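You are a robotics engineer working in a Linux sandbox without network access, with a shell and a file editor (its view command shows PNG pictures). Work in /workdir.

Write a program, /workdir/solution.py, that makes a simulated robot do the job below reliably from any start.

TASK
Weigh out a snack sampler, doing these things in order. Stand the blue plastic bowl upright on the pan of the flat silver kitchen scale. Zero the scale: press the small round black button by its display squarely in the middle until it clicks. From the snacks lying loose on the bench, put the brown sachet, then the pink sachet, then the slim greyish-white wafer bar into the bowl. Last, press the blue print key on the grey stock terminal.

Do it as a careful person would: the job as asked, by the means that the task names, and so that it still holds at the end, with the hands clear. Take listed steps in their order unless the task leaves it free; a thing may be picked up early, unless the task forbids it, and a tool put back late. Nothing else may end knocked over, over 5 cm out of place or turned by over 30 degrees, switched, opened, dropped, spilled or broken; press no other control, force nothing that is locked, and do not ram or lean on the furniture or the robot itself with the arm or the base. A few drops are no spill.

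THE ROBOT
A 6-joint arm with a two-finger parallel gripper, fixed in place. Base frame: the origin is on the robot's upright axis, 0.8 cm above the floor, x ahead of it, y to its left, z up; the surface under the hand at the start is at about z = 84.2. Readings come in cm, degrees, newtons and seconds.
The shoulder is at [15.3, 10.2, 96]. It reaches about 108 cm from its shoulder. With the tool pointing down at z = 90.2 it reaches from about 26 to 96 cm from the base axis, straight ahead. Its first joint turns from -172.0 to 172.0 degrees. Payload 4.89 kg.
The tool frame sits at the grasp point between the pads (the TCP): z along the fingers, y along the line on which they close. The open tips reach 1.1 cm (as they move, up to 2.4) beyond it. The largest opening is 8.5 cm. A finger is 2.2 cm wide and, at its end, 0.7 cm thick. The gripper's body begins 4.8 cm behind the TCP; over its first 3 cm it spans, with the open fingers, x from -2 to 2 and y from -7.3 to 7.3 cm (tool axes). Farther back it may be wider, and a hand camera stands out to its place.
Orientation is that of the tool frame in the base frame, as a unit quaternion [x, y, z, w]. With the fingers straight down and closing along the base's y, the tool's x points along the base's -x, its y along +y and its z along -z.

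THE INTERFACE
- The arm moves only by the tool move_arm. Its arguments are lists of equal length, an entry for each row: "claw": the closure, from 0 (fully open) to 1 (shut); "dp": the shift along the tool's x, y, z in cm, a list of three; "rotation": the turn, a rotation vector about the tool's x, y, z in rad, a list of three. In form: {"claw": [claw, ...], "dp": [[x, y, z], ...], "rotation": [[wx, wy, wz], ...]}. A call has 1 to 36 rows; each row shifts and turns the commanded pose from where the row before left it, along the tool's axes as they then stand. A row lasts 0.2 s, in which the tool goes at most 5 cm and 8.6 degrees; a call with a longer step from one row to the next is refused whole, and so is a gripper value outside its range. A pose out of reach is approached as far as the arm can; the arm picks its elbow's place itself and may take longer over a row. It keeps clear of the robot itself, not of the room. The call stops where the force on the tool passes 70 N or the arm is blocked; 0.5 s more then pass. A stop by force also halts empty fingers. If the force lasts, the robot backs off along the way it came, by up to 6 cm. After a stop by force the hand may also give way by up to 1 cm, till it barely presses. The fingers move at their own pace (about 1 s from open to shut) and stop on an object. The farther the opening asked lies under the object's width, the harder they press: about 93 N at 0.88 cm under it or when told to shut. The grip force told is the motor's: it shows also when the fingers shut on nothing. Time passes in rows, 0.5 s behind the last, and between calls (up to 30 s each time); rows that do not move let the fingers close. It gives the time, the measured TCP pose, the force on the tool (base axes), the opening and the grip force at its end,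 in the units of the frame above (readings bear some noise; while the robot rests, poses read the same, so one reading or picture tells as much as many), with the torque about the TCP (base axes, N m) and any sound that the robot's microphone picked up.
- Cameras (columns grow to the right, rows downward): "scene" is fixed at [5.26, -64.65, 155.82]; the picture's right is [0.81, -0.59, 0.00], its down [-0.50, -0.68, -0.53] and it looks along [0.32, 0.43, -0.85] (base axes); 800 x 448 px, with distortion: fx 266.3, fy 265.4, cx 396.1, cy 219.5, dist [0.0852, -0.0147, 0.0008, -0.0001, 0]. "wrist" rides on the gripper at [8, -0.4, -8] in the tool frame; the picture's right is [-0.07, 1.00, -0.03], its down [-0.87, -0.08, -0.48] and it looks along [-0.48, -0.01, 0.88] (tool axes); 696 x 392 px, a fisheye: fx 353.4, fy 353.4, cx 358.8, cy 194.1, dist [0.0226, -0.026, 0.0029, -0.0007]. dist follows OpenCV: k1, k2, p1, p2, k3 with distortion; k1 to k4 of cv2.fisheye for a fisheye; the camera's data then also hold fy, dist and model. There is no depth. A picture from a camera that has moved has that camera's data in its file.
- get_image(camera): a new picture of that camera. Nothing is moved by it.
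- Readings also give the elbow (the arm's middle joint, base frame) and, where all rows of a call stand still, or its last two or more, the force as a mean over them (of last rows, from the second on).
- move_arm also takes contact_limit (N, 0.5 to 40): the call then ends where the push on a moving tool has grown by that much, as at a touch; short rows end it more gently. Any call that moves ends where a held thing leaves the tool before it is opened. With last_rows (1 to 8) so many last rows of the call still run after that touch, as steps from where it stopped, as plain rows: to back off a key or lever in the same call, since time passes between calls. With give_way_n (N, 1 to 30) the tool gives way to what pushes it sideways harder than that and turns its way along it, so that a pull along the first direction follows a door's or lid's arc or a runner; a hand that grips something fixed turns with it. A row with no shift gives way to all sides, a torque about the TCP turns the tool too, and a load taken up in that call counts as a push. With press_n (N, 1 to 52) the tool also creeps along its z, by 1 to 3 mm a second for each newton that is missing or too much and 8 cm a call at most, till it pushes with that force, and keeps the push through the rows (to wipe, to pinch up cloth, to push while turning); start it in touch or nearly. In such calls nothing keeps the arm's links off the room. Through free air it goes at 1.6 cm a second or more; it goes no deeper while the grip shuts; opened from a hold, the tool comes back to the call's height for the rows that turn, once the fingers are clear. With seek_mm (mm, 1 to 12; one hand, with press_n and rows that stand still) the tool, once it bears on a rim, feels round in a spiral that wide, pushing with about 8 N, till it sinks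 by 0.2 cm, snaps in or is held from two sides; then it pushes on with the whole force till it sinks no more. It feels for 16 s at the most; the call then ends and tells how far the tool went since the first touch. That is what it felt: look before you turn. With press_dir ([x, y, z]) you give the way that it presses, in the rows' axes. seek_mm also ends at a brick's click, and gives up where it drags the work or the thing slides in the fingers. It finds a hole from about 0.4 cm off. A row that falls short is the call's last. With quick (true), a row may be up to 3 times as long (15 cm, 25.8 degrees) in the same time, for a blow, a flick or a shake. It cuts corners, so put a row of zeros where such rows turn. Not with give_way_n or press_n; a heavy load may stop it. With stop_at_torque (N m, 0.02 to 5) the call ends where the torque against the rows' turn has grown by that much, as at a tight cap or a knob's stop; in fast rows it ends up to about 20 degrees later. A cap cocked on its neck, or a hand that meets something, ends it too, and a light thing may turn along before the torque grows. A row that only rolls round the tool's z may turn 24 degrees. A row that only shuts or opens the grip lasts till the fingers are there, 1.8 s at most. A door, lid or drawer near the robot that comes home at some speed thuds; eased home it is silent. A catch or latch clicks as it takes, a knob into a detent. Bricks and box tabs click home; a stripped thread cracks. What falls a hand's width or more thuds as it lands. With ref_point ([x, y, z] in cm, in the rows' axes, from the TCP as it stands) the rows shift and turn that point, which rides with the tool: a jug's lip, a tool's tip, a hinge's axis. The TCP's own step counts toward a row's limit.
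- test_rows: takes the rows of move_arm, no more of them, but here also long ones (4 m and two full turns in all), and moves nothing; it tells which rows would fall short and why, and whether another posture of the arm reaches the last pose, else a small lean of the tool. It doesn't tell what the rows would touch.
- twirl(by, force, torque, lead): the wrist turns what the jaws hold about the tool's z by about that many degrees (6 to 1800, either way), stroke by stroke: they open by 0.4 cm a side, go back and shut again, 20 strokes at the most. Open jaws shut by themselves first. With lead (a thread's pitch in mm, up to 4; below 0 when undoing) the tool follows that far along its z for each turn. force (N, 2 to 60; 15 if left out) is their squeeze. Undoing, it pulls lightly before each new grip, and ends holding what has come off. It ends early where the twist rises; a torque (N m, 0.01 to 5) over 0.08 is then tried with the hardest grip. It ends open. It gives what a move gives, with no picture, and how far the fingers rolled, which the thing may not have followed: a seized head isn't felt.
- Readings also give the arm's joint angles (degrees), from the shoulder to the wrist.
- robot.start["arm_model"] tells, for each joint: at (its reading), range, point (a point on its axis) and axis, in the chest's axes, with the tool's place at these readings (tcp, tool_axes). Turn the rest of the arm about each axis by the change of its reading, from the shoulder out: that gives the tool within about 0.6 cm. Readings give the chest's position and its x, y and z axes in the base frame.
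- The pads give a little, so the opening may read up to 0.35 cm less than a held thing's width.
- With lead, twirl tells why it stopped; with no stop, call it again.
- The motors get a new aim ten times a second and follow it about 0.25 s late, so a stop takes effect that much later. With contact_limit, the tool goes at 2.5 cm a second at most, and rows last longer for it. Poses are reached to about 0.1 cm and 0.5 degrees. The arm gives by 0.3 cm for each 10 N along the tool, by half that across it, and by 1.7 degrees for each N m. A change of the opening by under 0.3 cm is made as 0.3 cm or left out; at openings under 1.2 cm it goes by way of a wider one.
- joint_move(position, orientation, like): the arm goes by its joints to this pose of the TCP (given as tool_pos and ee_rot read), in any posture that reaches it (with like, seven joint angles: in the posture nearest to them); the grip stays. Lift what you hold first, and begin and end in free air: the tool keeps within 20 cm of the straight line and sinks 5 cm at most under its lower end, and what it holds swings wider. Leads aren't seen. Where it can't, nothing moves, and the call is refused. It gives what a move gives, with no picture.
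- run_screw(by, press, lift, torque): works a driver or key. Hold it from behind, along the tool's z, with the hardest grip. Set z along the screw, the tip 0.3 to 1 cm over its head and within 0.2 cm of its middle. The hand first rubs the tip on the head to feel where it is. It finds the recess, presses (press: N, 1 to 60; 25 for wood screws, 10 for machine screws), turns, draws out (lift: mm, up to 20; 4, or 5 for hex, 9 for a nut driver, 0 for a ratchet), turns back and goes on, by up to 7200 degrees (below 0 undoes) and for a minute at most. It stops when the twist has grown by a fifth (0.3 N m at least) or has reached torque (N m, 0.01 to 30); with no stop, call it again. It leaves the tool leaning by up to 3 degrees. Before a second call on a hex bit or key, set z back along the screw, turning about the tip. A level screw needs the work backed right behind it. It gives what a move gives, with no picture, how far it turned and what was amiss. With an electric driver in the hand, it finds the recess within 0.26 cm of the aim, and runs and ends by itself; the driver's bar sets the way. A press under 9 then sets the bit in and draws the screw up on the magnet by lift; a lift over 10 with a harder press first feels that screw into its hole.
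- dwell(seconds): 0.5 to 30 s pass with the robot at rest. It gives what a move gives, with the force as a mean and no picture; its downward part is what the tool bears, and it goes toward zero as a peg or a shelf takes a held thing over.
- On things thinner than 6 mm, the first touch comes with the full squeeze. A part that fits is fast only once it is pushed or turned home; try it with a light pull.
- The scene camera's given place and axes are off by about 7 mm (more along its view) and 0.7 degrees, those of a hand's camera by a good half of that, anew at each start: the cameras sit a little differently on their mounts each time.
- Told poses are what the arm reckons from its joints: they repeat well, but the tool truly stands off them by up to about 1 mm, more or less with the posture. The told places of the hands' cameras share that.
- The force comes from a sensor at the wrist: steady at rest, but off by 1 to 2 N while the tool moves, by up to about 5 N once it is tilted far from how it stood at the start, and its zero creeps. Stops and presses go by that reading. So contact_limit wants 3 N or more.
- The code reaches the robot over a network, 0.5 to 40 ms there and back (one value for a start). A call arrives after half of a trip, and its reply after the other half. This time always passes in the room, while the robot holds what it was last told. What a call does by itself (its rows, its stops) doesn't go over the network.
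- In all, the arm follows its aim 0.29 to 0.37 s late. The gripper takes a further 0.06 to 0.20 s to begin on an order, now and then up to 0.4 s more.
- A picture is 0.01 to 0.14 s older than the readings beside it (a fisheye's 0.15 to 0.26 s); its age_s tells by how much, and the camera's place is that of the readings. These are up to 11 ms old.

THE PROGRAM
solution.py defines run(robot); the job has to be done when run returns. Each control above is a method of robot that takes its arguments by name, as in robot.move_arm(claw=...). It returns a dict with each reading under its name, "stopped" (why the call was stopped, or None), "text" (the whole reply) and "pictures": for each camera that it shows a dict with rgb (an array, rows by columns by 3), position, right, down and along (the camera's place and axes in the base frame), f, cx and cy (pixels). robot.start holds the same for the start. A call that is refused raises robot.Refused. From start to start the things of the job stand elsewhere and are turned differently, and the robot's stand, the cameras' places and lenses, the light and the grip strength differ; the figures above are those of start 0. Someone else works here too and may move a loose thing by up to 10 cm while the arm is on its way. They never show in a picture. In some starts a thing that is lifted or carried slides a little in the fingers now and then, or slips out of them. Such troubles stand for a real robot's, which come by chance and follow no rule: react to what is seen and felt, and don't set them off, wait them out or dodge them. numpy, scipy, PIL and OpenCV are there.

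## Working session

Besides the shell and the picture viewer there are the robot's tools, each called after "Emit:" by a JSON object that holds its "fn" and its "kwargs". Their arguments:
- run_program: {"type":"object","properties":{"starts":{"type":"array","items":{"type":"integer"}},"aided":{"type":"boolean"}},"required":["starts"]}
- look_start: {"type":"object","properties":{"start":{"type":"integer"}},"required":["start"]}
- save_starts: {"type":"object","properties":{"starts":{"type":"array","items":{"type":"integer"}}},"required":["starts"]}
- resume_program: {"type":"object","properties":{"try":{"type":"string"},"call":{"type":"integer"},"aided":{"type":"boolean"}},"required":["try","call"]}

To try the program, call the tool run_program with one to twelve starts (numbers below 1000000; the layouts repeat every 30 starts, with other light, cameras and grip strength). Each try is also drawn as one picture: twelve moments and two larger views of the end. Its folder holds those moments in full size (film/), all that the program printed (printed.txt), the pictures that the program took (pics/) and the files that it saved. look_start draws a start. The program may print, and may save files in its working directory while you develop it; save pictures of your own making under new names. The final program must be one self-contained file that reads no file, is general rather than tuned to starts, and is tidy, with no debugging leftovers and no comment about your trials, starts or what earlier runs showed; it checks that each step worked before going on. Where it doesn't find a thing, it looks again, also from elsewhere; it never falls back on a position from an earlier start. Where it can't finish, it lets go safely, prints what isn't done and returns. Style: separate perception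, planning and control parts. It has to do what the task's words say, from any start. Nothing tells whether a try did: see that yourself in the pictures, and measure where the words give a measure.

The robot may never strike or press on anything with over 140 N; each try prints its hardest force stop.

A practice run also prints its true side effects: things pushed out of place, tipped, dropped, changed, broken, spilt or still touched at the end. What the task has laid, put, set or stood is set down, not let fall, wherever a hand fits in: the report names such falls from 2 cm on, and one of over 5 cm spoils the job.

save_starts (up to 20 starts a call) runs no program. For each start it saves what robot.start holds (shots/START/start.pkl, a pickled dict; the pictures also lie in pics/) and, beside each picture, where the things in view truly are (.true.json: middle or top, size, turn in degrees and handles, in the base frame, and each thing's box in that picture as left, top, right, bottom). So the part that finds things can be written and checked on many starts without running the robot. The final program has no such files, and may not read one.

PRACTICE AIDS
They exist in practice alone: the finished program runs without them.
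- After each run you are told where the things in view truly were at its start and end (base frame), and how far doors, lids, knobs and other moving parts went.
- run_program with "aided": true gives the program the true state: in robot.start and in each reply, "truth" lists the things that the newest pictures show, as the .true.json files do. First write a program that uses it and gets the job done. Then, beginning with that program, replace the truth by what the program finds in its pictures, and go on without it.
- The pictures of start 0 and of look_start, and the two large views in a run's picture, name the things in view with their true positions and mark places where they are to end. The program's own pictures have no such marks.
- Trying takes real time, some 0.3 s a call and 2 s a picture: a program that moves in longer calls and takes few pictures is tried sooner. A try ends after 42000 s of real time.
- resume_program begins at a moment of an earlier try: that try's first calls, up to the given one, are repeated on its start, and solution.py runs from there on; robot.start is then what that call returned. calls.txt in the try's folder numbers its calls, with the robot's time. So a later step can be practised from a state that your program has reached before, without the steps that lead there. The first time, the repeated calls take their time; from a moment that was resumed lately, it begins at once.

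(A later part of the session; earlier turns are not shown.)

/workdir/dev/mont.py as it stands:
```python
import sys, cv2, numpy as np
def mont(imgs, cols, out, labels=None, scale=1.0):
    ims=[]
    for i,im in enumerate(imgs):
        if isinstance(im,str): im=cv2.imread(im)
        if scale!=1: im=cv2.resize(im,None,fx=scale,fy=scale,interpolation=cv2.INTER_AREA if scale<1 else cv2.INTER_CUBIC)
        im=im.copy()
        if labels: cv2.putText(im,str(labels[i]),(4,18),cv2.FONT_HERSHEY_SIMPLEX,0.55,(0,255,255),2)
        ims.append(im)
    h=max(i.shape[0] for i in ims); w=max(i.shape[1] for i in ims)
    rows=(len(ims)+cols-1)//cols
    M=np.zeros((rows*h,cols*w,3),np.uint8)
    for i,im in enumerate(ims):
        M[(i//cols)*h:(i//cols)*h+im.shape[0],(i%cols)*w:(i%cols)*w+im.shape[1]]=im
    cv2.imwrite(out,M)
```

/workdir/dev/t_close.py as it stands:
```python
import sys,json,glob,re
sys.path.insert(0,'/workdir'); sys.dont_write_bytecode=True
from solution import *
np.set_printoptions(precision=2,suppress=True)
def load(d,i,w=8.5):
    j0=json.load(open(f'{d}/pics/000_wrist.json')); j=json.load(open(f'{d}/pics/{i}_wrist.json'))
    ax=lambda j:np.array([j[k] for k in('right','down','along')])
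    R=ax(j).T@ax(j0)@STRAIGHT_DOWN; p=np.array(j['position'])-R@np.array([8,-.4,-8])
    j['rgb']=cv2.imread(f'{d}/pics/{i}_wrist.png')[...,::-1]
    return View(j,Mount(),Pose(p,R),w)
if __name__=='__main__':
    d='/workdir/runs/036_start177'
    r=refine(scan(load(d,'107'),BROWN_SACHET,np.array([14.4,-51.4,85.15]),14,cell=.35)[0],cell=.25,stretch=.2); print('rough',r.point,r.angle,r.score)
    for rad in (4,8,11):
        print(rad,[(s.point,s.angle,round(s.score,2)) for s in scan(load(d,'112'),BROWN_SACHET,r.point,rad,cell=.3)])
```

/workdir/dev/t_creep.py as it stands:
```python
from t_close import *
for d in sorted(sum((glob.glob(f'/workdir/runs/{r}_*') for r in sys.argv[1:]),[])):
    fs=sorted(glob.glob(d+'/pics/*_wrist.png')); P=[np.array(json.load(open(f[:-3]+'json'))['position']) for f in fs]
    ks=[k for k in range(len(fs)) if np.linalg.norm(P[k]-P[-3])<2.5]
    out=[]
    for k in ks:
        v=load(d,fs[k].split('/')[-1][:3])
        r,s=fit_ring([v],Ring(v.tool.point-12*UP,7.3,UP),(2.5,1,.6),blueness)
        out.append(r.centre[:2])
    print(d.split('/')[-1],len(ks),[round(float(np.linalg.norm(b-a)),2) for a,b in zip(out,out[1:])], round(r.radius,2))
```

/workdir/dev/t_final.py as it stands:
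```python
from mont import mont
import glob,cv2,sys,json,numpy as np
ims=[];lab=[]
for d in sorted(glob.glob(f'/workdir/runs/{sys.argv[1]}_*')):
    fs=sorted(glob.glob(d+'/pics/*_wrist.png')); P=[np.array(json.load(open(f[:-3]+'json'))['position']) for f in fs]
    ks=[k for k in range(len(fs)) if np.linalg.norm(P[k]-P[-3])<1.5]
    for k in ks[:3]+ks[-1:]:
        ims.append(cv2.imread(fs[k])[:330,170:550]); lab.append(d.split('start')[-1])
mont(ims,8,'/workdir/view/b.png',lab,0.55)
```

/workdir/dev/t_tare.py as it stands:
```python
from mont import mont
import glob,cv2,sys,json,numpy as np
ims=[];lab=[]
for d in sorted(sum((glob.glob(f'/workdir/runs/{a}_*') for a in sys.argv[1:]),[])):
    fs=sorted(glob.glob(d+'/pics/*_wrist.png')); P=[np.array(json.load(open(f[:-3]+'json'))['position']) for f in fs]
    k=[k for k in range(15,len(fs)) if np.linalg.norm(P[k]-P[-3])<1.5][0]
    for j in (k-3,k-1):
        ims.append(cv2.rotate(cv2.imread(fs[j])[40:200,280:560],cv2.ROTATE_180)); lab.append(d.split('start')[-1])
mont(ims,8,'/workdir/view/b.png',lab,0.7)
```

Emit:
{"fn": "run_program", "kwargs": {"starts": [225,226,227,228,229,230,231,232,233,234,235,236]}}

```text
start 225: the program ran to its end; ended at 248 s after 193 calls; force stops 0; side effects: none; picture: runs/051_start225/film.png
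truly, at the start (base frame, cm): plastic bowl middle [44.8, -9.3, 87.4], turned -8.0 degrees; kitchen scale pan top [36.8, -35.3, 86.1], turned -135.0 degrees; kitchen scale tare button middle [25.6, -31.9, 86.2], slid to -0.0 (shut 0.0, open 0.2); cocoa biscuit sachet middle [6.3, -58.1, 85.2], turned 100.0 degrees; sugar cracker sachet middle [93.6, 7.2, 85.2], turned -109.0 degrees; coconut wafer bar middle [62.0, -0.2, 85.2], turned 172.0 degrees; print key middle [74.4, -43.8, 88.6], slid to -0.0 (shut 0.0, open 0.3)
truly, at the end (base frame, cm): plastic bowl middle [36.5, -35.1, 89.2], turned -5.0 degrees; sugar cracker sachet middle [36.4, -35.5, 89.6]; coconut wafer bar middle [36.4, -35.2, 91.1]; print key middle [74.4, -43.8, 88.6], slid to -0.0 (shut 0.0, open 0.3); plus key middle [78.9, -44.9, 88.6], slid to -0.0 (shut 0.0, open 0.3); save key middle [77.8, -40.3, 88.6], slid to -0.0 (shut 0.0, open 0.3); minus key middle [82.4, -41.3, 88.6], slid to -0.0 (shut 0.0, open 0.3); terminal mode slider middle [82.0, -49.0, 89.1], slid to 0.0 (shut 0.0, open 1.6); clear key middle [81.1, -36.9, 88.6], slid to -0.0 (shut 0.0, open 0.3); stock terminal middle [81.4, -48.1, 90.1], turned -134.0 degrees; terminal power switch middle [86.9, -44.0, 89.1], slid to 1.6 (shut 0.0, open 1.6); checked cloth middle [63.8, -34.1, 86.4], its own corners [[69.8, -42.9, 84.6], [58.2, -42.6, 84.7], [55.1, -24.7, 84.6], [75.2, -35.5, 88.7]], 36% lying open; foot charging pin middle [63.8, -55.5, 86.3], slid to -0.0 (shut 0.0, open 0.3); printer lid middle [96.7, -40.2, 94.0], turned to -0.0 degrees (shut 0.0, open 105.0); stock terminal plug middle [93.1, -61.6, 101.3], turned -134.0 degrees; stock terminal cord middle [88.2, -62.2, 88.0]
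truly, parts that move: kitchen scale tare button slides from 0 (shut) to 2 (open) mm: -0 at the start, -0 to 0.7 on the way, -0 at the end; print key slides from 0 (shut) to 3 (open) mm: -0 at the start, -0 to 3 on the way, -0 at the end; scanner trigger slides from 0 (shut) to 4 (open) mm: -0 at the start, -0 to -0 on the way, -0 at the end; top bench drawer slides from 0 (shut) to 495 (open) mm: 0 at the start, 0 to 0 on the way, 0 at the end; save key slides from 0 (shut) to 3 (open) mm: -0 at the start, -0 to -0 on the way, -0 at the end; second bench drawer slides from 0 (shut) to 495 (open) mm: 0 at the start, 0 to 0 on the way, 0 at the end; plus key slides from 0 (shut) to 3 (open) mm: -0 at the start, -0 to -0 on the way, -0 at the end; ink pad lid turns from 0 (shut) to 170 (open) degrees: -0 at the start, -0 to -0 on the way, -0 at the end
All steps are done.

start 226: the program ran to its end; ended at 262 s after 193 calls; force stops 0; side effects: none; picture: runs/051_start226/film.png
truly, at the start (base frame, cm): plastic bowl middle [55.5, -14.2, 88.4], turned -53.0 degrees; kitchen scale pan top [45.9, -37.4, 87.2], turned -129.0 degrees; kitchen scale tare button middle [34.3, -35.2, 87.3], slid to -0.0 (shut 0.0, open 0.2); cocoa biscuit sachet middle [14.1, -53.4, 86.2], turned -36.0 degrees; sugar cracker sachet middle [91.2, 15.8, 86.2], turned 135.0 degrees; coconut wafer bar middle [76.8, -0.9, 86.3], turned 123.0 degrees; print key middle [83.7, -43.0, 89.7], slid to -0.0 (shut 0.0, open 0.3); kitchen scale middle [44.5, -36.3, 86.3], turned -129.0 degrees; checked cloth middle [72.5, -34.1, 87.4], its own corners [[79.1, -42.4, 85.6], [67.4, -43.0, 85.7], [63.1, -25.3, 85.6], [83.9, -34.8, 89.8]], 36% lying open; scanner trigger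 middle [52.6, -61.8, 88.7], slid to -0.0 (shut 0.0, open 0.4); barcode scanner middle [50.7, -62.4, 88.7], turned -95.0 degrees
truly, at the end (base frame, cm): plastic bowl middle [45.8, -37.3, 90.2], turned -52.0 degrees; print key middle [83.7, -43.0, 89.7], slid to -0.0 (shut 0.0, open 0.3); save key middle [86.8, -39.4, 89.7], slid to -0.0 (shut 0.0, open 0.3); plus key middle [88.2, -43.9, 89.7], slid to -0.0 (shut 0.0, open 0.3); minus key middle [91.5, -40.1, 89.7], slid to -0.0 (shut 0.0, open 0.3); clear key middle [89.9, -35.7, 89.7], slid to -0.0 (shut 0.0, open 0.3); terminal mode slider middle [91.7, -47.7, 90.1], slid to 0.0 (shut 0.0, open 1.6); stock terminal middle [91.0, -46.8, 91.1], turned -130.0 degrees; checked cloth middle [72.5, -34.1, 87.4], its own corners [[79.1, -42.4, 85.6], [67.4, -43.0, 85.7], [63.1, -25.3, 85.6], [83.9, -34.8, 89.8]], 36% lying open; terminal power switch middle [96.1, -42.4, 90.1], slid to 1.6 (shut 0.0, open 1.6); printer lid middle [105.7, -38.0, 95.0], turned to -0.0 degrees (shut 0.0, open 105.0); stock terminal plug middle [103.6, -59.5, 102.4], turned -130.0 degrees; stock terminal cord middle [98.7, -60.5, 89.0]; vanilla wafer box middle [84.7, -14.2, 87.0], turned -91.0 degrees; barcode scanner middle [50.7, -62.4, 88.7], turned -95.0 degrees; kitchen scale middle [44.5, -36.3, 86.3], turned -129.0 degrees
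truly, parts that move: kitchen scale tare button slides from 0 (shut) to 2 (open) mm: -0 at the start, -0 to 2 on the way, -0 at the end; print key slides from 0 (shut) to 3 (open) mm: -0 at the start, -0 to 3 on the way, -0 at the end; scanner trigger slides from 0 (shut) to 4 (open) mm: -0 at the start, -0 to -0 on the way, -0 at the end; top bench drawer slides from 0 (shut) to 495 (open) mm: 0 at the start, 0 to 0 on the way, 0 at the end; save key slides from 0 (shut) to 3 (open) mm: -0 at the start, -0 to -0 on the way, -0 at the end; clear key slides from 0 (shut) to 3 (open) mm: -0 at the start, -0 to -0 on the way, -0 at the end; plus key slides from 0 (shut) to 3 (open) mm: -0 at the start, -0 to -0 on the way, -0 at the end; minus key slides from 0 (shut) to 3 (open) mm: -0 at the start, -0 to -0 on the way, -0 at the end
All steps are done.

start 227: the program ran to its end; ended at 270 s after 213 calls; force stops 0; side effects: none; picture: runs/051_start227/film.png
truly, at the start (base frame, cm): plastic bowl middle [51.1, -12.8, 88.5], turned 120.0 degrees; kitchen scale pan top [41.1, -32.8, 87.2], turned -127.0 degrees; kitchen scale tare button middle [29.5, -30.9, 87.3], slid to -0.0 (shut 0.0, open 0.2); cocoa biscuit sachet middle [23.9, -56.9, 86.3], turned -59.0 degrees; sugar cracker sachet middle [74.4, 19.5, 86.3], turned -53.0 degrees; coconut wafer bar middle [56.5, 8.0, 86.3], turned -41.0 degrees; print key middle [79.3, -37.5, 89.7], slid to -0.0 (shut 0.0, open 0.3); checked cloth middle [67.9, -28.8, 87.4], its own corners [[74.6, -37.0, 85.7], [63.0, -37.8, 85.8], [58.3, -20.3, 85.7], [79.3, -29.3, 89.8]], 36% lying open; kitchen scale middle [39.6, -31.7, 86.3], turned -127.0 degrees; save key middle [82.3, -33.8, 89.7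], slid to -0.0 (shut 0.0, open 0.3); vanilla wafer box middle [84.3, -6.5, 87.0], turned -143.0 degrees; clear key middle [85.3, -30.1, 89.7], slid to -0.0 (shut 0.0, open 0.3)
truly, at the end (base frame, cm): plastic bowl middle [41.2, -32.8, 90.3], turned 121.0 degrees; kitchen scale pan top [41.1, -32.8, 87.2], turned -127.0 degrees; kitchen scale tare button middle [29.5, -30.9, 87.3], slid to -0.0 (shut 0.0, open 0.2); cocoa biscuit sachet middle [41.1, -32.8, 89.3]; sugar cracker sachet middle [41.2, -33.2, 90.8]; coconut wafer bar middle [41.0, -32.9, 92.1]; print key middle [79.3, -37.5, 89.7], slid to -0.0 (shut 0.0, open 0.3); plus key middle [83.8, -38.3, 89.7], slid to -0.0 (shut 0.0, open 0.3); save key middle [82.3, -33.8, 89.7], slid to -0.0 (shut 0.0, open 0.3); minus key middle [87.0, -34.4, 89.7], slid to -0.0 (shut 0.0, open 0.3); terminal mode slider middle [87.4, -42.0, 90.2], slid to 0.0 (shut 0.0, open 1.6); clear key middle [85.3, -30.1, 89.7], slid to -0.0 (shut 0.0, open 0.3); stock terminal middle [86.6, -41.2, 91.2], turned -129.0 degrees; terminal power switch middle [91.7, -36.7, 90.2], slid to 1.6 (shut 0.0, open 1.6); checked cloth middle [67.9, -28.8, 87.4], its own corners [[74.6, -37.0, 85.7], [63.0, -37.8, 85.8], [58.3, -20.3, 85.7], [79.3, -29.3, 89.8]], 36% lying open; printer lid middle [101.1, -32.0, 95.0], turned to -0.0 degrees (shut 0.0, open 105.0)
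truly, parts that move: kitchen scale tare button slides from 0 (shut) to 2 (open) mm: -0 at the start, -0 to 0.7 on the way, -0 at the end; print key slides from 0 (shut) to 3 (open) mm: -0 at the start, -0 to 1.6 on the way, -0 at the end; save key slides from 0 (shut) to 3 (open) mm: -0 at the start, -0 to -0 on the way, -0 at the end; clear key slides from 0 (shut) to 3 (open) mm: -0 at the start, -0 to -0 on the way, -0 at the end; scanner trigger slides from 0 (shut) to 4 (open) mm: -0 at the start, -0 to -0 on the way, -0 at the end; plus key slides from 0 (shut) to 3 (open) mm: -0 at the start, -0 to -0 on the way, -0 at the end; minus key slides from 0 (shut) to 3 (open) mm: -0 at the start, -0 to -0 on the way, -0 at the end; terminal mode slider slides from 0 (shut) to 16 (open) mm: 0 at the start, 0 to 0 on the way, 0 at the end
All steps are done.

start 228: the program ran to its end; ended at 257 s after 193 calls; force stops 0; side effects: none; picture: runs/051_start228/film.png
truly, at the start (base frame, cm): plastic bowl middle [50.0, -17.4, 88.1], turned 131.0 degrees; kitchen scale pan top [37.6, -38.9, 86.8], turned -133.0 degrees; kitchen scale tare button middle [26.2, -35.9, 86.9], slid to -0.0 (shut 0.0, open 0.2); cocoa biscuit sachet middle [19.5, -51.9, 85.9], turned -174.0 degrees; sugar cracker sachet middle [79.8, 8.4, 85.9], turned 7.0 degrees; coconut wafer bar middle [44.3, -6.7, 85.9], turned 149.0 degrees; print key middle [75.8, -43.5, 89.3], slid to -0.0 (shut 0.0, open 0.3); checked cloth middle [64.5, -34.7, 87.1], its own corners [[71.2, -42.9, 85.3], [59.6, -43.6, 85.4], [55.0, -26.0, 85.3], [75.9, -35.2, 89.4]], 36% lying open; kitchen scale middle [36.3, -37.7, 85.9], turned -133.0 degrees
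truly, at the end (base frame, cm): plastic bowl middle [37.7, -38.9, 89.9], turned 131.0 degrees; kitchen scale pan top [37.6, -38.9, 86.8], turned -133.0 degrees; kitchen scale tare button middle [26.2, -35.9, 86.9], slid to -0.0 (shut 0.0, open 0.2); cocoa biscuit sachet middle [37.5, -38.7, 88.9]; sugar cracker sachet middle [37.7, -38.8, 90.3]; coconut wafer bar middle [37.8, -38.8, 91.9]; print key middle [75.8, -43.5, 89.3], slid to -0.0 (shut 0.0, open 0.3); plus key middle [80.4, -44.2, 89.3], slid to -0.0 (shut 0.0, open 0.3); save key middle [78.9, -39.8, 89.3], slid to -0.0 (shut 0.0, open 0.3); minus key middle [83.6, -40.4, 89.3], slid to -0.0 (shut 0.0, open 0.3); terminal mode slider middle [83.9, -48.0, 89.8], slid to 0.0 (shut 0.0, open 1.6); clear key middle [81.9, -36.1, 89.3], slid to -0.0 (shut 0.0, open 0.3); stock terminal middle [83.1, -47.2, 90.8], turned -130.0 degrees; terminal power switch middle [88.2, -42.7, 89.8], slid to 1.6 (shut 0.0, open 1.6); checked cloth middle [64.5, -34.7, 87.1], its own corners [[71.2, -42.9, 85.3], [59.6, -43.6, 85.4], [55.0, -26.0, 85.3], [75.9, -35.2, 89.4]], 36% lying open; foot charging pin middle [66.2, -56.0, 87.0], slid to -0.0 (shut 0.0, open 0.3)
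truly, parts that move: kitchen scale tare button slides from 0 (shut) to 2 (open) mm: -0 at the start, -0 to 1.3 on the way, -0 at the end; print key slides from 0 (shut) to 3 (open) mm: -0 at the start, -0 to 2.7 on the way, -0 at the end; scanner trigger slides from 0 (shut) to 4 (open) mm: -0 at the start, -0 to -0 on the way, -0 at the end; save key slides from 0 (shut) to 3 (open) mm: -0 at the start, -0 to -0 on the way, -0 at the end; clear key slides from 0 (shut) to 3 (open) mm: -0 at the start, -0 to -0 on the way, -0 at the end; plus key slides from 0 (shut) to 3 (open) mm: -0 at the start, -0 to -0 on the way, -0 at the end; minus key slides from 0 (shut) to 3 (open) mm: -0 at the start, -0 to -0 on the way, -0 at the end; ink pad lid turns from 0 (shut) to 170 (open) degrees: -0 at the start, -0 to -0 on the way, -0 at the end
All steps are done.

start 229: the program ran to its end; ended at 272 s after 198 calls; force stops 0; side effects: none; picture: runs/051_start229/film.png
truly, at the start (base frame, cm): plastic bowl middle [44.7, -21.0, 88.6], turned 88.0 degrees; kitchen scale pan top [35.3, -45.3, 87.4], turned -141.0 degrees; kitchen scale tare button middle [24.5, -40.6, 87.5], slid to -0.0 (shut 0.0, open 0.2); cocoa biscuit sachet middle [1.6, -69.4, 86.4], turned 35.0 degrees; sugar cracker sachet middle [84.5, -7.0, 86.4], turned 144.0 degrees; coconut wafer bar middle [81.8, -20.0, 86.5], turned -151.0 degrees; print key middle [70.8, -58.2, 89.9], slid to -0.0 (shut 0.0, open 0.3)
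truly, at the end (base frame, cm): plastic bowl middle [35.4, -45.1, 90.4], turned 89.0 degrees; kitchen scale pan top [35.3, -45.3, 87.4], turned -141.0 degrees; kitchen scale tare button middle [24.5, -40.6, 87.5], slid to -0.0 (shut 0.0, open 0.2); cocoa biscuit sachet middle [35.4, -45.1, 89.5]; sugar cracker sachet middle [35.4, -45.0, 90.8]; coconut wafer bar middle [35.3, -45.0, 92.3]; print key middle [70.8, -58.2, 89.9], slid to -0.0 (shut 0.0, open 0.3); save key middle [74.5, -55.2, 89.9], slid to -0.0 (shut 0.0, open 0.3); plus key middle [75.1, -59.9, 89.9], slid to -0.0 (shut 0.0, open 0.3); minus key middle [79.0, -56.8, 89.9], slid to -0.0 (shut 0.0, open 0.3); clear key middle [78.3, -52.2, 89.9], slid to -0.0 (shut 0.0, open 0.3); terminal mode slider middle [77.7, -64.3, 90.3], slid to 0.0 (shut 0.0, open 1.6); stock terminal middle [77.2, -63.3, 91.3], turned -141.0 degrees; checked cloth middle [61.5, -47.3, 87.6], its own corners [[66.4, -56.7, 85.8], [54.8, -55.0, 85.9], [54.0, -36.8, 85.8], [72.6, -50.1, 90.0]], 36% lying open; terminal power switch middle [83.1, -60.0, 90.3], slid to 1.6 (shut 0.0, open 1.6); printer lid middle [93.3, -57.5, 95.2], turned to -0.0 degrees (shut 0.0, open 105.0)
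truly, parts that move: kitchen scale tare button slides from 0 (shut) to 2 (open) mm: -0 at the start, -0 to 1.5 on the way, -0 at the end; print key slides from 0 (shut) to 3 (open) mm: -0 at the start, -0 to 3 on the way, -0 at the end; scanner trigger slides from 0 (shut) to 4 (open) mm: -0 at the start, -0 to -0 on the way, -0 at the end; top bench drawer slides from 0 (shut) to 495 (open) mm: 0 at the start, 0 to 0 on the way, 0 at the end; save key slides from 0 (shut) to 3 (open) mm: -0 at the start, -0 to -0 on the way, -0 at the end; plus key slides from 0 (shut) to 3 (open) mm: -0 at the start, -0 to -0 on the way, -0 at the end; clear key slides from 0 (shut) to 3 (open) mm: -0 at the start, -0 to -0 on the way, -0 at the end; ink pad lid turns from 0 (shut) to 170 (open) degrees: -0 at the start, -0 to -0 on the way, -0 at the end
All steps are done.

start 230: the program ran to its end; ended at 265 s after 202 calls; force stops 0; side effects: none; picture: runs/051_start230/film.png
truly, at the start (base frame, cm): plastic bowl middle [51.2, -8.6, 88.3], turned 7.0 degrees; kitchen scale pan top [44.8, -35.2, 87.0], turned -127.0 degrees; kitchen scale tare button middle [33.2, -33.2, 87.2], slid to -0.0 (shut 0.0, open 0.2); cocoa biscuit sachet middle [17.6, -54.0, 86.1], turned -65.0 degrees; sugar cracker sachet middle [78.5, 15.4, 86.1], turned -33.0 degrees; coconut wafer bar middle [63.3, 2.3, 86.1], turned -146.0 degrees; print key middle [82.3, -40.7, 89.6], slid to -0.0 (shut 0.0, open 0.3); kitchen scale middle [43.3, -34.1, 86.1], turned -127.0 degrees; scanner trigger middle [53.3, -60.3, 88.5], slid to -0.0 (shut 0.0, open 0.4); barcode scanner middle [52.6, -58.4, 88.5], turned 179.0 degrees; checked cloth middle [71.1, -31.7, 87.3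], its own corners [[77.6, -40.0, 85.5], [66.0, -40.5, 85.6], [61.8, -22.9, 85.5], [82.5, -32.4, 89.7]], 36% lying open; chocolate wafer box middle [37.1, -67.8, 86.8], turned -152.0 degrees
truly, at the end (base frame, cm): plastic bowl middle [45.0, -35.3, 90.1], turned 4.0 degrees; cocoa biscuit sachet middle [45.0, -35.4, 89.2]; sugar cracker sachet middle [45.0, -35.8, 90.5]; coconut wafer bar middle [45.0, -35.5, 92.1]; print key middle [82.3, -40.7, 89.6], slid to -0.0 (shut 0.0, open 0.3); save key middle [85.4, -37.1, 89.6], slid to -0.0 (shut 0.0, open 0.3); plus key middle [86.8, -41.6, 89.6], slid to -0.0 (shut 0.0, open 0.3); minus key middle [90.1, -37.8, 89.6], slid to -0.0 (shut 0.0, open 0.3); clear key middle [88.5, -33.4, 89.6], slid to -0.0 (shut 0.0, open 0.3); terminal mode slider middle [90.2, -45.4, 90.0], slid to 0.0 (shut 0.0, open 1.6); stock terminal middle [89.5, -44.5, 91.0], turned -131.0 degrees; checked cloth middle [71.1, -31.7, 87.3], its own corners [[77.6, -40.0, 85.5], [66.0, -40.5, 85.6], [61.8, -22.9, 85.5], [82.5, -32.4, 89.7]], 36% lying open; terminal power switch middle [94.7, -40.2, 90.0], slid to 1.6 (shut 0.0, open 1.6); printer lid middle [104.3, -35.7, 94.9], turned to -0.0 degrees (shut 0.0, open 105.0); stock terminal plug middle [102.0, -57.3, 102.2], turned -131.0 degrees; vanilla wafer box middle [85.3, -10.5, 86.8], turned -109.0 degrees
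truly, parts that move: kitchen scale tare button slides from 0 (shut) to 2 (open) mm: -0 at the start, -0 to 1.4 on the way, -0 at the end; print key slides from 0 (shut) to 3 (open) mm: -0 at the start, -0 to 2.5 on the way, -0 at the end; scanner trigger slides from 0 (shut) to 4 (open) mm: -0 at the start, -0 to -0 on the way, -0 at the end; top bench drawer slides from 0 (shut) to 495 (open) mm: 0 at the start, 0 to 0 on the way, 0 at the end; save key slides from 0 (shut) to 3 (open) mm: -0 at the start, -0 to -0 on the way, -0 at the end; clear key slides from 0 (shut) to 3 (open) mm: -0 at the start, -0 to -0 on the way, -0 at the end; second bench drawer slides from 0 (shut) to 495 (open) mm: 0 at the start, 0 to 0 on the way, 0 at the end; plus key slides from 0 (shut) to 3 (open) mm: -0 at the start, -0 to -0 on the way, -0 at the end
Setback while trying to put the brown sachet into the bowl: the brown sachet isn't where it was seen
All steps are done.

start 231: the program ran to its end; ended at 246 s after 193 calls; force stops 0; side effects: none; picture: runs/051_start231/film.png
truly, at the start (base frame, cm): plastic bowl middle [50.8, -21.8, 88.0], turned -103.0 degrees; kitchen scale pan top [42.0, -42.9, 86.8], turned -127.0 degrees; kitchen scale tare button middle [30.4, -41.0, 86.9], slid to -0.0 (shut 0.0, open 0.2); cocoa biscuit sachet middle [3.2, -67.2, 85.8], turned -25.0 degrees; sugar cracker sachet middle [69.6, 13.6, 85.8], turned 29.0 degrees; coconut wafer bar middle [80.4, 1.0, 85.9], turned -98.0 degrees; print key middle [80.5, -47.2, 89.3], slid to -0.0 (shut 0.0, open 0.3); kitchen scale middle [40.6, -41.8, 85.9], turned -127.0 degrees; checked cloth middle [69.0, -38.6, 87.0], its own corners [[75.8, -46.7, 85.2],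 [64.2, -47.7, 85.3], [59.3, -30.2, 85.2], [80.4, -38.9, 89.4]], 36% lying open
truly, at the end (base frame, cm): plastic bowl middle [42.2, -42.7, 89.8], turned -102.0 degrees; kitchen scale pan top [42.0, -42.9, 86.8], turned -127.0 degrees; kitchen scale tare button middle [30.4, -41.0, 86.9], slid to -0.0 (shut 0.0, open 0.2); cocoa biscuit sachet middle [42.2, -42.7, 88.9]; sugar cracker sachet middle [42.2, -42.6, 90.2]; coconut wafer bar middle [42.2, -42.7, 91.8]; print key middle [80.5, -47.2, 89.3], slid to -0.0 (shut 0.0, open 0.3); save key middle [83.4, -43.4, 89.3], slid to -0.0 (shut 0.0, open 0.3); plus key middle [85.0, -47.9, 89.3], slid to -0.0 (shut 0.0, open 0.3); minus key middle [88.1, -44.0, 89.3], slid to -0.0 (shut 0.0, open 0.3); clear key middle [86.4, -39.7, 89.3], slid to -0.0 (shut 0.0, open 0.3); terminal mode slider middle [88.6, -51.6, 89.7], slid to 0.0 (shut 0.0, open 1.6); stock terminal middle [87.8, -50.8, 90.7], turned -128.0 degrees; checked cloth middle [69.0, -38.6, 87.0], its own corners [[75.8, -46.7, 85.2], [64.2, -47.7, 85.3], [59.3, -30.2, 85.2], [80.4, -38.9, 89.4]], 36% lying open; terminal power switch middle [92.9, -46.2, 89.7], slid to 1.6 (shut 0.0, open 1.6); printer lid middle [102.3, -41.4, 94.6], turned to -0.0 degrees (shut 0.0, open 105.0)
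truly, parts that move: kitchen scale tare button slides from 0 (shut) to 2 (open) mm: -0 at the start, -0 to 0.6 on the way, -0 at the end; print key slides from 0 (shut) to 3 (open) mm: -0 at the start, -0 to 2.8 on the way, -0 at the end; scanner trigger slides from 0 (shut) to 4 (open) mm: -0 at the start, -0 to -0 on the way, -0 at the end; top bench drawer slides from 0 (shut) to 495 (open) mm: 0 at the start, 0 to 0 on the way, 0 at the end; save key slides from 0 (shut) to 3 (open) mm: -0 at the start, -0 to -0 on the way, -0 at the end; clear key slides from 0 (shut) to 3 (open) mm: -0 at the start, -0 to -0 on the way, -0 at the end; plus key slides from 0 (shut) to 3 (open) mm: -0 at the start, -0 to -0 on the way, -0 at the end; minus key slides from 0 (shut) to 3 (open) mm: -0 at the start, -0 to -0 on the way, -0 at the end
All steps are done.

start 232: the program ran to its end; ended at 265 s after 193 calls; force stops 0; side effects: none; picture: runs/051_start232/film.png
truly, at the start (base frame, cm): plastic bowl middle [48.2, -15.8, 88.8], turned 64.0 degrees; kitchen scale pan top [40.4, -36.5, 87.5], turned -133.0 degrees; kitchen scale tare button middle [29.0, -33.4, 87.6], slid to -0.0 (shut 0.0, open 0.2); cocoa biscuit sachet middle [13.6, -48.4, 86.6], turned -11.0 degrees; sugar cracker sachet middle [81.3, 6.3, 86.6], turned -70.0 degrees; coconut wafer bar middle [58.1, -4.8, 86.6], turned 24.0 degrees; print key middle [78.8, -42.5, 90.0], slid to -0.0 (shut 0.0, open 0.3); vanilla wafer box middle [80.1, -14.4, 87.3], turned -143.0 degrees; checked cloth middle [67.7, -33.4, 87.8], its own corners [[74.2, -41.8, 86.0], [62.6, -42.2, 86.1], [58.5, -24.5, 86.0], [79.2, -34.2, 90.1]], 36% lying open; kitchen scale middle [39.0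, -35.2, 86.6], turned -133.0 degrees
truly, at the end (base frame, cm): plastic bowl middle [40.6, -36.3, 90.6], turned 66.0 degrees; cocoa biscuit sachet middle [40.6, -36.4, 89.7]; sugar cracker sachet middle [40.6, -36.8, 91.1]; coconut wafer bar middle [40.6, -36.2, 92.7]; print key middle [78.8, -42.5, 90.0], slid to -0.0 (shut 0.0, open 0.3); save key middle [82.0, -38.9, 90.0], slid to -0.0 (shut 0.0, open 0.3); plus key middle [83.4, -43.4, 90.0], slid to -0.0 (shut 0.0, open 0.3); minus key middle [86.7, -39.6, 90.0], slid to -0.0 (shut 0.0, open 0.3); clear key middle [85.2, -35.2, 90.0], slid to -0.0 (shut 0.0, open 0.3); terminal mode slider middle [86.8, -47.3, 90.5], slid to -0.0 (shut 0.0, open 1.6); stock terminal middle [86.1, -46.4, 91.5], turned -131.0 degrees; terminal power switch middle [91.3, -42.1, 90.5], slid to 1.6 (shut 0.0, open 1.6); checked cloth middle [67.7, -33.4, 87.8], its own corners [[74.2, -41.8, 86.0], [62.6, -42.2, 86.1], [58.5, -24.5, 86.0], [79.2, -34.2, 90.1]], 36% lying open; foot charging pin middle [68.9, -54.8, 87.7], slid to -0.0 (shut 0.0, open 0.3); printer lid middle [100.9, -37.7, 95.4], turned to -0.0 degrees (shut 0.0, open 105.0); stock terminal plug middle [98.5, -59.2, 102.7], turned -131.0 degrees
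truly, parts that move: kitchen scale tare button slides from 0 (shut) to 2 (open) mm: -0 at the start, -0 to 0.8 on the way, -0 at the end; print key slides from 0 (shut) to 3 (open) mm: -0 at the start, -0 to 3 on the way, -0 at the end; save key slides from 0 (shut) to 3 (open) mm: -0 at the start, -0 to -0 on the way, -0 at the end; clear key slides from 0 (shut) to 3 (open) mm: -0 at the start, -0 to -0 on the way, -0 at the end; scanner trigger slides from 0 (shut) to 4 (open) mm: -0 at the start, -0 to -0 on the way, -0 at the end; top bench drawer slides from 0 (shut) to 495 (open) mm: 0 at the start, 0 to 0 on the way, 0 at the end; plus key slides from 0 (shut) to 3 (open) mm: -0 at the start, -0 to -0 on the way, -0 at the end; second bench drawer slides from 0 (shut) to 495 (open) mm: 0 at the start, 0 to 0 on the way, 0 at the end
All steps are done.

start 233: the program ran to its end; ended at 270 s after 202 calls; force stops 0; side effects: none; picture: runs/051_start233/film.png
truly, at the start (base frame, cm): plastic bowl middle [40.6, -13.4, 87.1], turned 143.0 degrees; kitchen scale pan top [36.1, -37.8, 85.8], turned -131.0 degrees; kitchen scale tare button middle [24.6, -35.2, 85.9], slid to -0.0 (shut 0.0, open 0.2); cocoa biscuit sachet middle [3.8, -51.7, 84.9], turned -8.0 degrees; sugar cracker sachet middle [76.4, 3.9, 84.9], turned 33.0 degrees; coconut wafer bar middle [60.8, -3.1, 84.9], turned 58.0 degrees; print key middle [73.1, -44.2, 88.3], slid to -0.0 (shut 0.0, open 0.3); kitchen scale middle [34.7, -36.7, 84.9], turned -131.0 degrees; scanner trigger middle [39.6, -60.9, 87.3], slid to -0.0 (shut 0.0, open 0.4); barcode scanner middle [38.3, -59.3, 87.3], turned -164.0 degrees; checked cloth middle [62.2, -34.9, 86.0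], its own corners [[68.5, -43.4, 84.3], [56.9, -43.5, 84.4], [53.2, -25.8, 84.3], [73.6, -35.9, 88.4]], 36% lying open
truly, at the end (base frame, cm): plastic bowl middle [35.9, -37.5, 88.9], turned 147.0 degrees; kitchen scale pan top [36.1, -37.8, 85.8], turned -131.0 degrees; kitchen scale tare button middle [24.6, -35.2, 85.9], slid to -0.0 (shut 0.0, open 0.2); cocoa biscuit sachet middle [35.9, -37.6, 87.9]; sugar cracker sachet middle [35.9, -37.5, 89.3]; coconut wafer bar middle [36.0, -37.4, 90.8]; print key middle [73.1, -44.2, 88.3], slid to -0.0 (shut 0.0, open 0.3); plus key middle [77.6, -45.1, 88.3], slid to -0.0 (shut 0.0, open 0.3); save key middle [76.4, -40.6, 88.3], slid to -0.0 (shut 0.0, open 0.3); minus key middle [81.0, -41.4, 88.3], slid to -0.0 (shut 0.0, open 0.3); terminal mode slider middle [80.9, -49.1, 88.8], slid to 0.0 (shut 0.0, open 1.6); clear key middle [79.6, -37.0, 88.3], slid to -0.0 (shut 0.0, open 0.3); stock terminal middle [80.3, -48.2, 89.8], turned -132.0 degrees; terminal power switch middle [85.6, -44.0, 88.8], slid to 1.6 (shut 0.0, open 1.6); checked cloth middle [62.2, -34.9, 86.0], its own corners [[68.5, -43.4, 84.3], [56.9, -43.5, 84.4], [53.2, -25.8, 84.3], [73.6, -35.9, 88.4]], 36% lying open; printer lid middle [95.3, -39.8, 93.6], turned to -0.0 degrees (shut 0.0, open 105.0)
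truly, parts that move: kitchen scale tare button slides from 0 (shut) to 2 (open) mm: -0 at the start, -0 to 1.6 on the way, -0 at the end; print key slides from 0 (shut) to 3 (open) mm: -0 at the start, -0 to 0.7 on the way, -0 at the end; scanner trigger slides from 0 (shut) to 4 (open) mm: -0 at the start, -0 to -0 on the way, -0 at the end; top bench drawer slides from 0 (shut) to 495 (open) mm: 0 at the start, 0 to 0 on the way, 0 at the end; save key slides from 0 (shut) to 3 (open) mm: -0 at the start, -0 to -0 on the way, -0 at the end; second bench drawer slides from 0 (shut) to 495 (open) mm: 0 at the start, 0 to 0 on the way, 0 at the end; plus key slides from 0 (shut) to 3 (open) mm: -0 at the start, -0 to -0 on the way, -0 at the end; clear key slides from 0 (shut) to 3 (open) mm: -0 at the start, -0 to -0 on the way, -0 at the end
All steps are done.

start 234: the program ran to its end; ended at 252 s after 220 calls; force stops 0; side effects: none; picture: runs/051_start234/film.png
truly, at the start (base frame, cm): plastic bowl middle [43.1, -21.2, 88.8], turned 149.0 degrees; kitchen scale pan top [32.2, -43.5, 87.6], turned -141.0 degrees; kitchen scale tare button middle [21.4, -38.9, 87.7], slid to -0.0 (shut 0.0, open 0.2); cocoa biscuit sachet middle [-0.5, -55.0, 86.6], turned -1.0 degrees; sugar cracker sachet middle [69.7, 6.2, 86.6], turned -134.0 degrees; coconut wafer bar middle [53.9, -5.0, 86.7], turned -90.0 degrees; print key middle [68.8, -53.5, 90.1], slid to -0.0 (shut 0.0, open 0.3); kitchen scale middle [31.1, -42.1, 86.7], turned -141.0 degrees; chocolate wafer box middle [20.5, -70.8, 87.4], turned -123.0 degrees; scanner trigger middle [40.6, -65.3, 89.1], slid to -0.0 (shut 0.0, open 0.4); barcode scanner middle [38.9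, -64.2, 89.1], turned -147.0 degrees
truly, at the end (base frame, cm): plastic bowl middle [32.3, -43.2, 90.6], turned 149.0 degrees; kitchen scale pan top [32.2, -43.5, 87.6], turned -141.0 degrees; kitchen scale tare button middle [21.4, -38.9, 87.7], slid to -0.0 (shut 0.0, open 0.2); cocoa biscuit sachet middle [32.2, -43.3, 89.7]; sugar cracker sachet middle [32.4, -43.2, 91.0]; coconut wafer bar middle [32.2, -43.3, 92.6]; print key middle [68.8, -53.5, 90.1], slid to -0.0 (shut 0.0, open 0.3); plus key middle [73.2, -54.9, 90.1], slid to -0.0 (shut 0.0, open 0.3); save key middle [72.4, -50.3, 90.1], slid to -0.0 (shut 0.0, open 0.3); minus key middle [76.9, -51.6, 90.1], slid to -0.0 (shut 0.0, open 0.3); terminal mode slider middle [76.1, -59.2, 90.5], slid to 0.0 (shut 0.0, open 1.6); clear key middle [76.0, -47.1, 90.1], slid to -0.0 (shut 0.0, open 0.3); stock terminal middle [75.6, -58.2, 91.5], turned -138.0 degrees; checked cloth middle [58.9, -43.2, 87.8], its own corners [[64.3, -52.3, 86.1], [52.7, -51.3, 86.1], [50.8, -33.3, 86.1], [70.1, -45.3, 90.2]], 36% lying open; printer lid middle [91.3, -51.3, 95.4], turned to -0.0 degrees (shut 0.0, open 105.0); stock terminal cord middle [81.5, -72.7, 89.4]
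truly, parts that move: kitchen scale tare button slides from 0 (shut) to 2 (open) mm: -0 at the start, -0 to 1 on the way, -0 at the end; print key slides from 0 (shut) to 3 (open) mm: -0 at the start, -0 to 3 on the way, -0 at the end; scanner trigger slides from 0 (shut) to 4 (open) mm: -0 at the start, -0 to -0 on the way, -0 at the end; top bench drawer slides from 0 (shut) to 495 (open) mm: 0 at the start, 0 to 0 on the way, 0 at the end; save key slides from 0 (shut) to 3 (open) mm: -0 at the start, -0 to -0 on the way, -0 at the end; clear key slides from 0 (shut) to 3 (open) mm: -0 at the start, -0 to -0 on the way, -0 at the end; plus key slides from 0 (shut) to 3 (open) mm: -0 at the start, -0 to -0 on the way, -0 at the end; minus key slides from 0 (shut) to 3 (open) mm: -0 at the start, -0 to -0 on the way, -0 at the end
All steps are done.

start 235: the program ran to its end; ended at 241 s after 193 calls; force stops 0; side effects: none; picture: runs/051_start235/film.png
truly, at the start (base frame, cm): plastic bowl middle [47.6, -11.6, 88.8], turned -61.0 degrees; kitchen scale pan top [41.0, -33.3, 87.6], turned -127.0 degrees; kitchen scale tare button middle [29.4, -31.4, 87.7], slid to -0.0 (shut 0.0, open 0.2); cocoa biscuit sachet middle [23.5, -45.0, 86.6], turned 43.0 degrees; sugar cracker sachet middle [87.0, 15.1, 86.6], turned -30.0 degrees; coconut wafer bar middle [68.2, -1.1, 86.7], turned -148.0 degrees; print key middle [79.4, -38.9, 90.1], slid to -0.0 (shut 0.0, open 0.3); checked cloth middle [68.1, -30.0, 87.8], its own corners [[74.8, -38.3, 86.0], [63.1, -38.9, 86.1], [58.7, -21.3, 86.0], [79.5, -30.6, 90.2]], 36% lying open; kitchen scale middle [39.6, -32.3, 86.7], turned -127.0 degrees
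truly, at the end (base frame, cm): plastic bowl middle [41.0, -33.3, 90.6], turned -61.0 degrees; kitchen scale pan top [41.0, -33.3, 87.6], turned -127.0 degrees; kitchen scale tare button middle [29.4, -31.4, 87.7], slid to -0.0 (shut 0.0, open 0.2); cocoa biscuit sachet middle [41.0, -33.4, 89.7]; sugar cracker sachet middle [41.0, -33.2, 91.0]; coconut wafer bar middle [41.0, -33.3, 92.7]; print key middle [79.4, -38.9, 90.1], slid to -0.0 (shut 0.0, open 0.3); save key middle [82.5, -35.2, 90.1], slid to -0.0 (shut 0.0, open 0.3); plus key middle [83.9, -39.7, 90.1], slid to -0.0 (shut 0.0, open 0.3); minus key middle [87.1, -35.8, 90.1], slid to -0.0 (shut 0.0, open 0.3); terminal mode slider middle [87.4, -43.5, 90.5], slid to 0.0 (shut 0.0, open 1.6); clear key middle [85.5, -31.5, 90.1], slid to -0.0 (shut 0.0, open 0.3); stock terminal middle [86.7, -42.6, 91.5], turned -130.0 degrees; terminal power switch middle [91.8, -38.2, 90.5], slid to 1.6 (shut 0.0, open 1.6); checked cloth middle [68.1, -30.0, 87.8], its own corners [[74.8, -38.3, 86.0], [63.1, -38.9, 86.1], [58.7, -21.3, 86.0], [79.5, -30.6, 90.2]], 36% lying open; printer lid middle [101.3, -33.6, 95.4], turned to -0.0 degrees (shut 0.0, open 105.0)
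truly, parts that move: kitchen scale tare button slides from 0 (shut) to 2 (open) mm: -0 at the start, -0 to 1.8 on the way, -0 at the end; print key slides from 0 (shut) to 3 (open) mm: -0 at the start, -0 to 3 on the way, -0 at the end; save key slides from 0 (shut) to 3 (open) mm: -0 at the start, -0 to -0 on the way, -0 at the end; scanner trigger slides from 0 (shut) to 4 (open) mm: -0 at the start, -0 to -0 on the way, -0 at the end; foot charging pin slides from 0 (shut) to 3 (open) mm: -0 at the start, -0 to -0 on the way, -0 at the end; top bench drawer slides from 0 (shut) to 495 (open) mm: 0 at the start, 0 to 0 on the way, 0 at the end; clear key slides from 0 (shut) to 3 (open) mm: -0 at the start, -0 to -0 on the way, -0 at the end; plus key slides from 0 (shut) to 3 (open) mm: -0 at the start, -0 to -0 on the way, -0 at the end
All steps are done.

start 236: the program ran to its end; ended at 259 s after 202 calls; force stops 0; side effects: none; picture: runs/051_start236/film.png
truly, at the start (base frame, cm): plastic bowl middle [53.4, -21.8, 88.8], turned 164.0 degrees; kitchen scale pan top [38.1, -46.7, 87.6], turned -134.0 degrees; kitchen scale tare button middle [26.8, -43.5, 87.7], slid to -0.0 (shut 0.0, open 0.2); cocoa biscuit sachet middle [9.2, -56.2, 86.6], turned 39.0 degrees; sugar cracker sachet middle [77.4, -4.1, 86.6], turned -172.0 degrees; coconut wafer bar middle [68.0, -13.3, 86.7], turned 51.0 degrees; print key middle [75.3, -56.3, 90.1], slid to -0.0 (shut 0.0, open 0.3); kitchen scale middle [36.8, -45.5, 86.7], turned -134.0 degrees
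truly, at the end (base frame, cm): plastic bowl middle [38.0, -46.6, 90.6], turned 167.0 degrees; kitchen scale pan top [38.1, -46.7, 87.6], turned -134.0 degrees; kitchen scale tare button middle [26.8, -43.5, 87.7], slid to -0.0 (shut 0.0, open 0.2); cocoa biscuit sachet middle [38.0, -46.9, 89.7]; sugar cracker sachet middle [38.0, -46.6, 91.0]; coconut wafer bar middle [38.0, -46.6, 92.7]; print key middle [75.3, -56.3, 90.1], slid to -0.0 (shut 0.0, open 0.3); save key middle [78.8, -53.0, 90.1], slid to -0.0 (shut 0.0, open 0.3); plus key middle [79.7, -57.6, 90.1], slid to -0.0 (shut 0.0, open 0.3); minus key middle [83.4, -54.2, 90.1], slid to -0.0 (shut 0.0, open 0.3); clear key middle [82.3, -49.7, 90.1], slid to -0.0 (shut 0.0, open 0.3); terminal mode slider middle [82.7, -61.8, 90.5], slid to 0.0 (shut 0.0, open 1.6); stock terminal middle [82.1, -60.9, 91.5], turned -137.0 degrees; checked cloth middle [65.2, -46.1, 87.8], its own corners [[70.8, -55.1, 86.1], [59.2, -54.3, 86.1], [57.0, -36.3, 86.1], [76.5, -48.1, 90.2]], 36% lying open; terminal power switch middle [87.7, -57.1, 90.5], slid to 1.6 (shut 0.0, open 1.6); printer lid middle [97.8, -53.8, 95.4], turned to -0.0 degrees (shut 0.0, open 105.0)
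truly, parts that move: kitchen scale tare button slides from 0 (shut) to 2 (open) mm: -0 at the start, -0 to 1.6 on the way, -0 at the end; print key slides from 0 (shut) to 3 (open) mm: -0 at the start, -0 to -0 on the way, -0 at the end; scanner trigger slides from 0 (shut) to 4 (open) mm: -0 at the start, -0 to -0 on the way, -0 at the end; top bench drawer slides from 0 (shut) to 495 (open) mm: 0 at the start, 0 to 0 on the way, 0 at the end; save key slides from 0 (shut) to 3 (open) mm: -0 at the start, -0 to -0 on the way, -0 at the end; clear key slides from 0 (shut) to 3 (open) mm: -0 at the start, -0 to -0 on the way, -0 at the end; plus key slides from 0 (shut) to 3 (open) mm: -0 at the start, -0 to -0 on the way, -0 at the end; minus key slides from 0 (shut) to 3 (open) mm: -0 at the start, -0 to -0 on the way, -0 at the end
Setback while trying to put the pink sachet into the bowl: the pink sachet isn't where it was seen
All steps are done.
```

```bash
cd /workdir && md5sum solution.py runs/051_*/solution.py | head -3 && ls runs | tail -15 && cd dev && python t_final.py 051 && cp ../view/b.png ../view/final051.png && python t_tare.py 051 && cp ../view/b.png ../view/tare051.png && python t_creep.py 051
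```

```text
ff3a811c87ead85fc463c0e8c2428f97  solution.py
ff3a811c87ead85fc463c0e8c2428f97  runs/051_start225/solution.py
ff3a811c87ead85fc463c0e8c2428f97  runs/051_start226/solution.py
049_start224
050_start214
050_start222
051_start225
051_start226
051_start227
051_start228
051_start229
051_start230
051_start231
051_start232
051_start233
051_start234
051_start235
051_start236
051_start225 4 [0.03, 0.03, 0.03] 7.62
051_start226 4 [0.01, 0.03, 0.05] 7.72
051_start227 4 [0.06, 0.03, 0.05] 7.16
051_start228 4 [0.02, 0.01, 0.03] 7.79
051_start229 4 [0.08, 0.01, 0.03] 7.32
051_start230 4 [0.03, 0.02, 0.03] 7.32
051_start231 4 [0.03, 0.01, 0.03] 7.29
051_start232 4 [0.03, 0.02, 0.05] 7.6
051_start233 4 [0.02, 0.02, 0.02] 7.61
051_start234 1 [] 7.3
051_start235 4 [0.0, 0.03, 0.02] 7.36
051_start236 4 [0.03, 0.0, 0.03] 7.47
```

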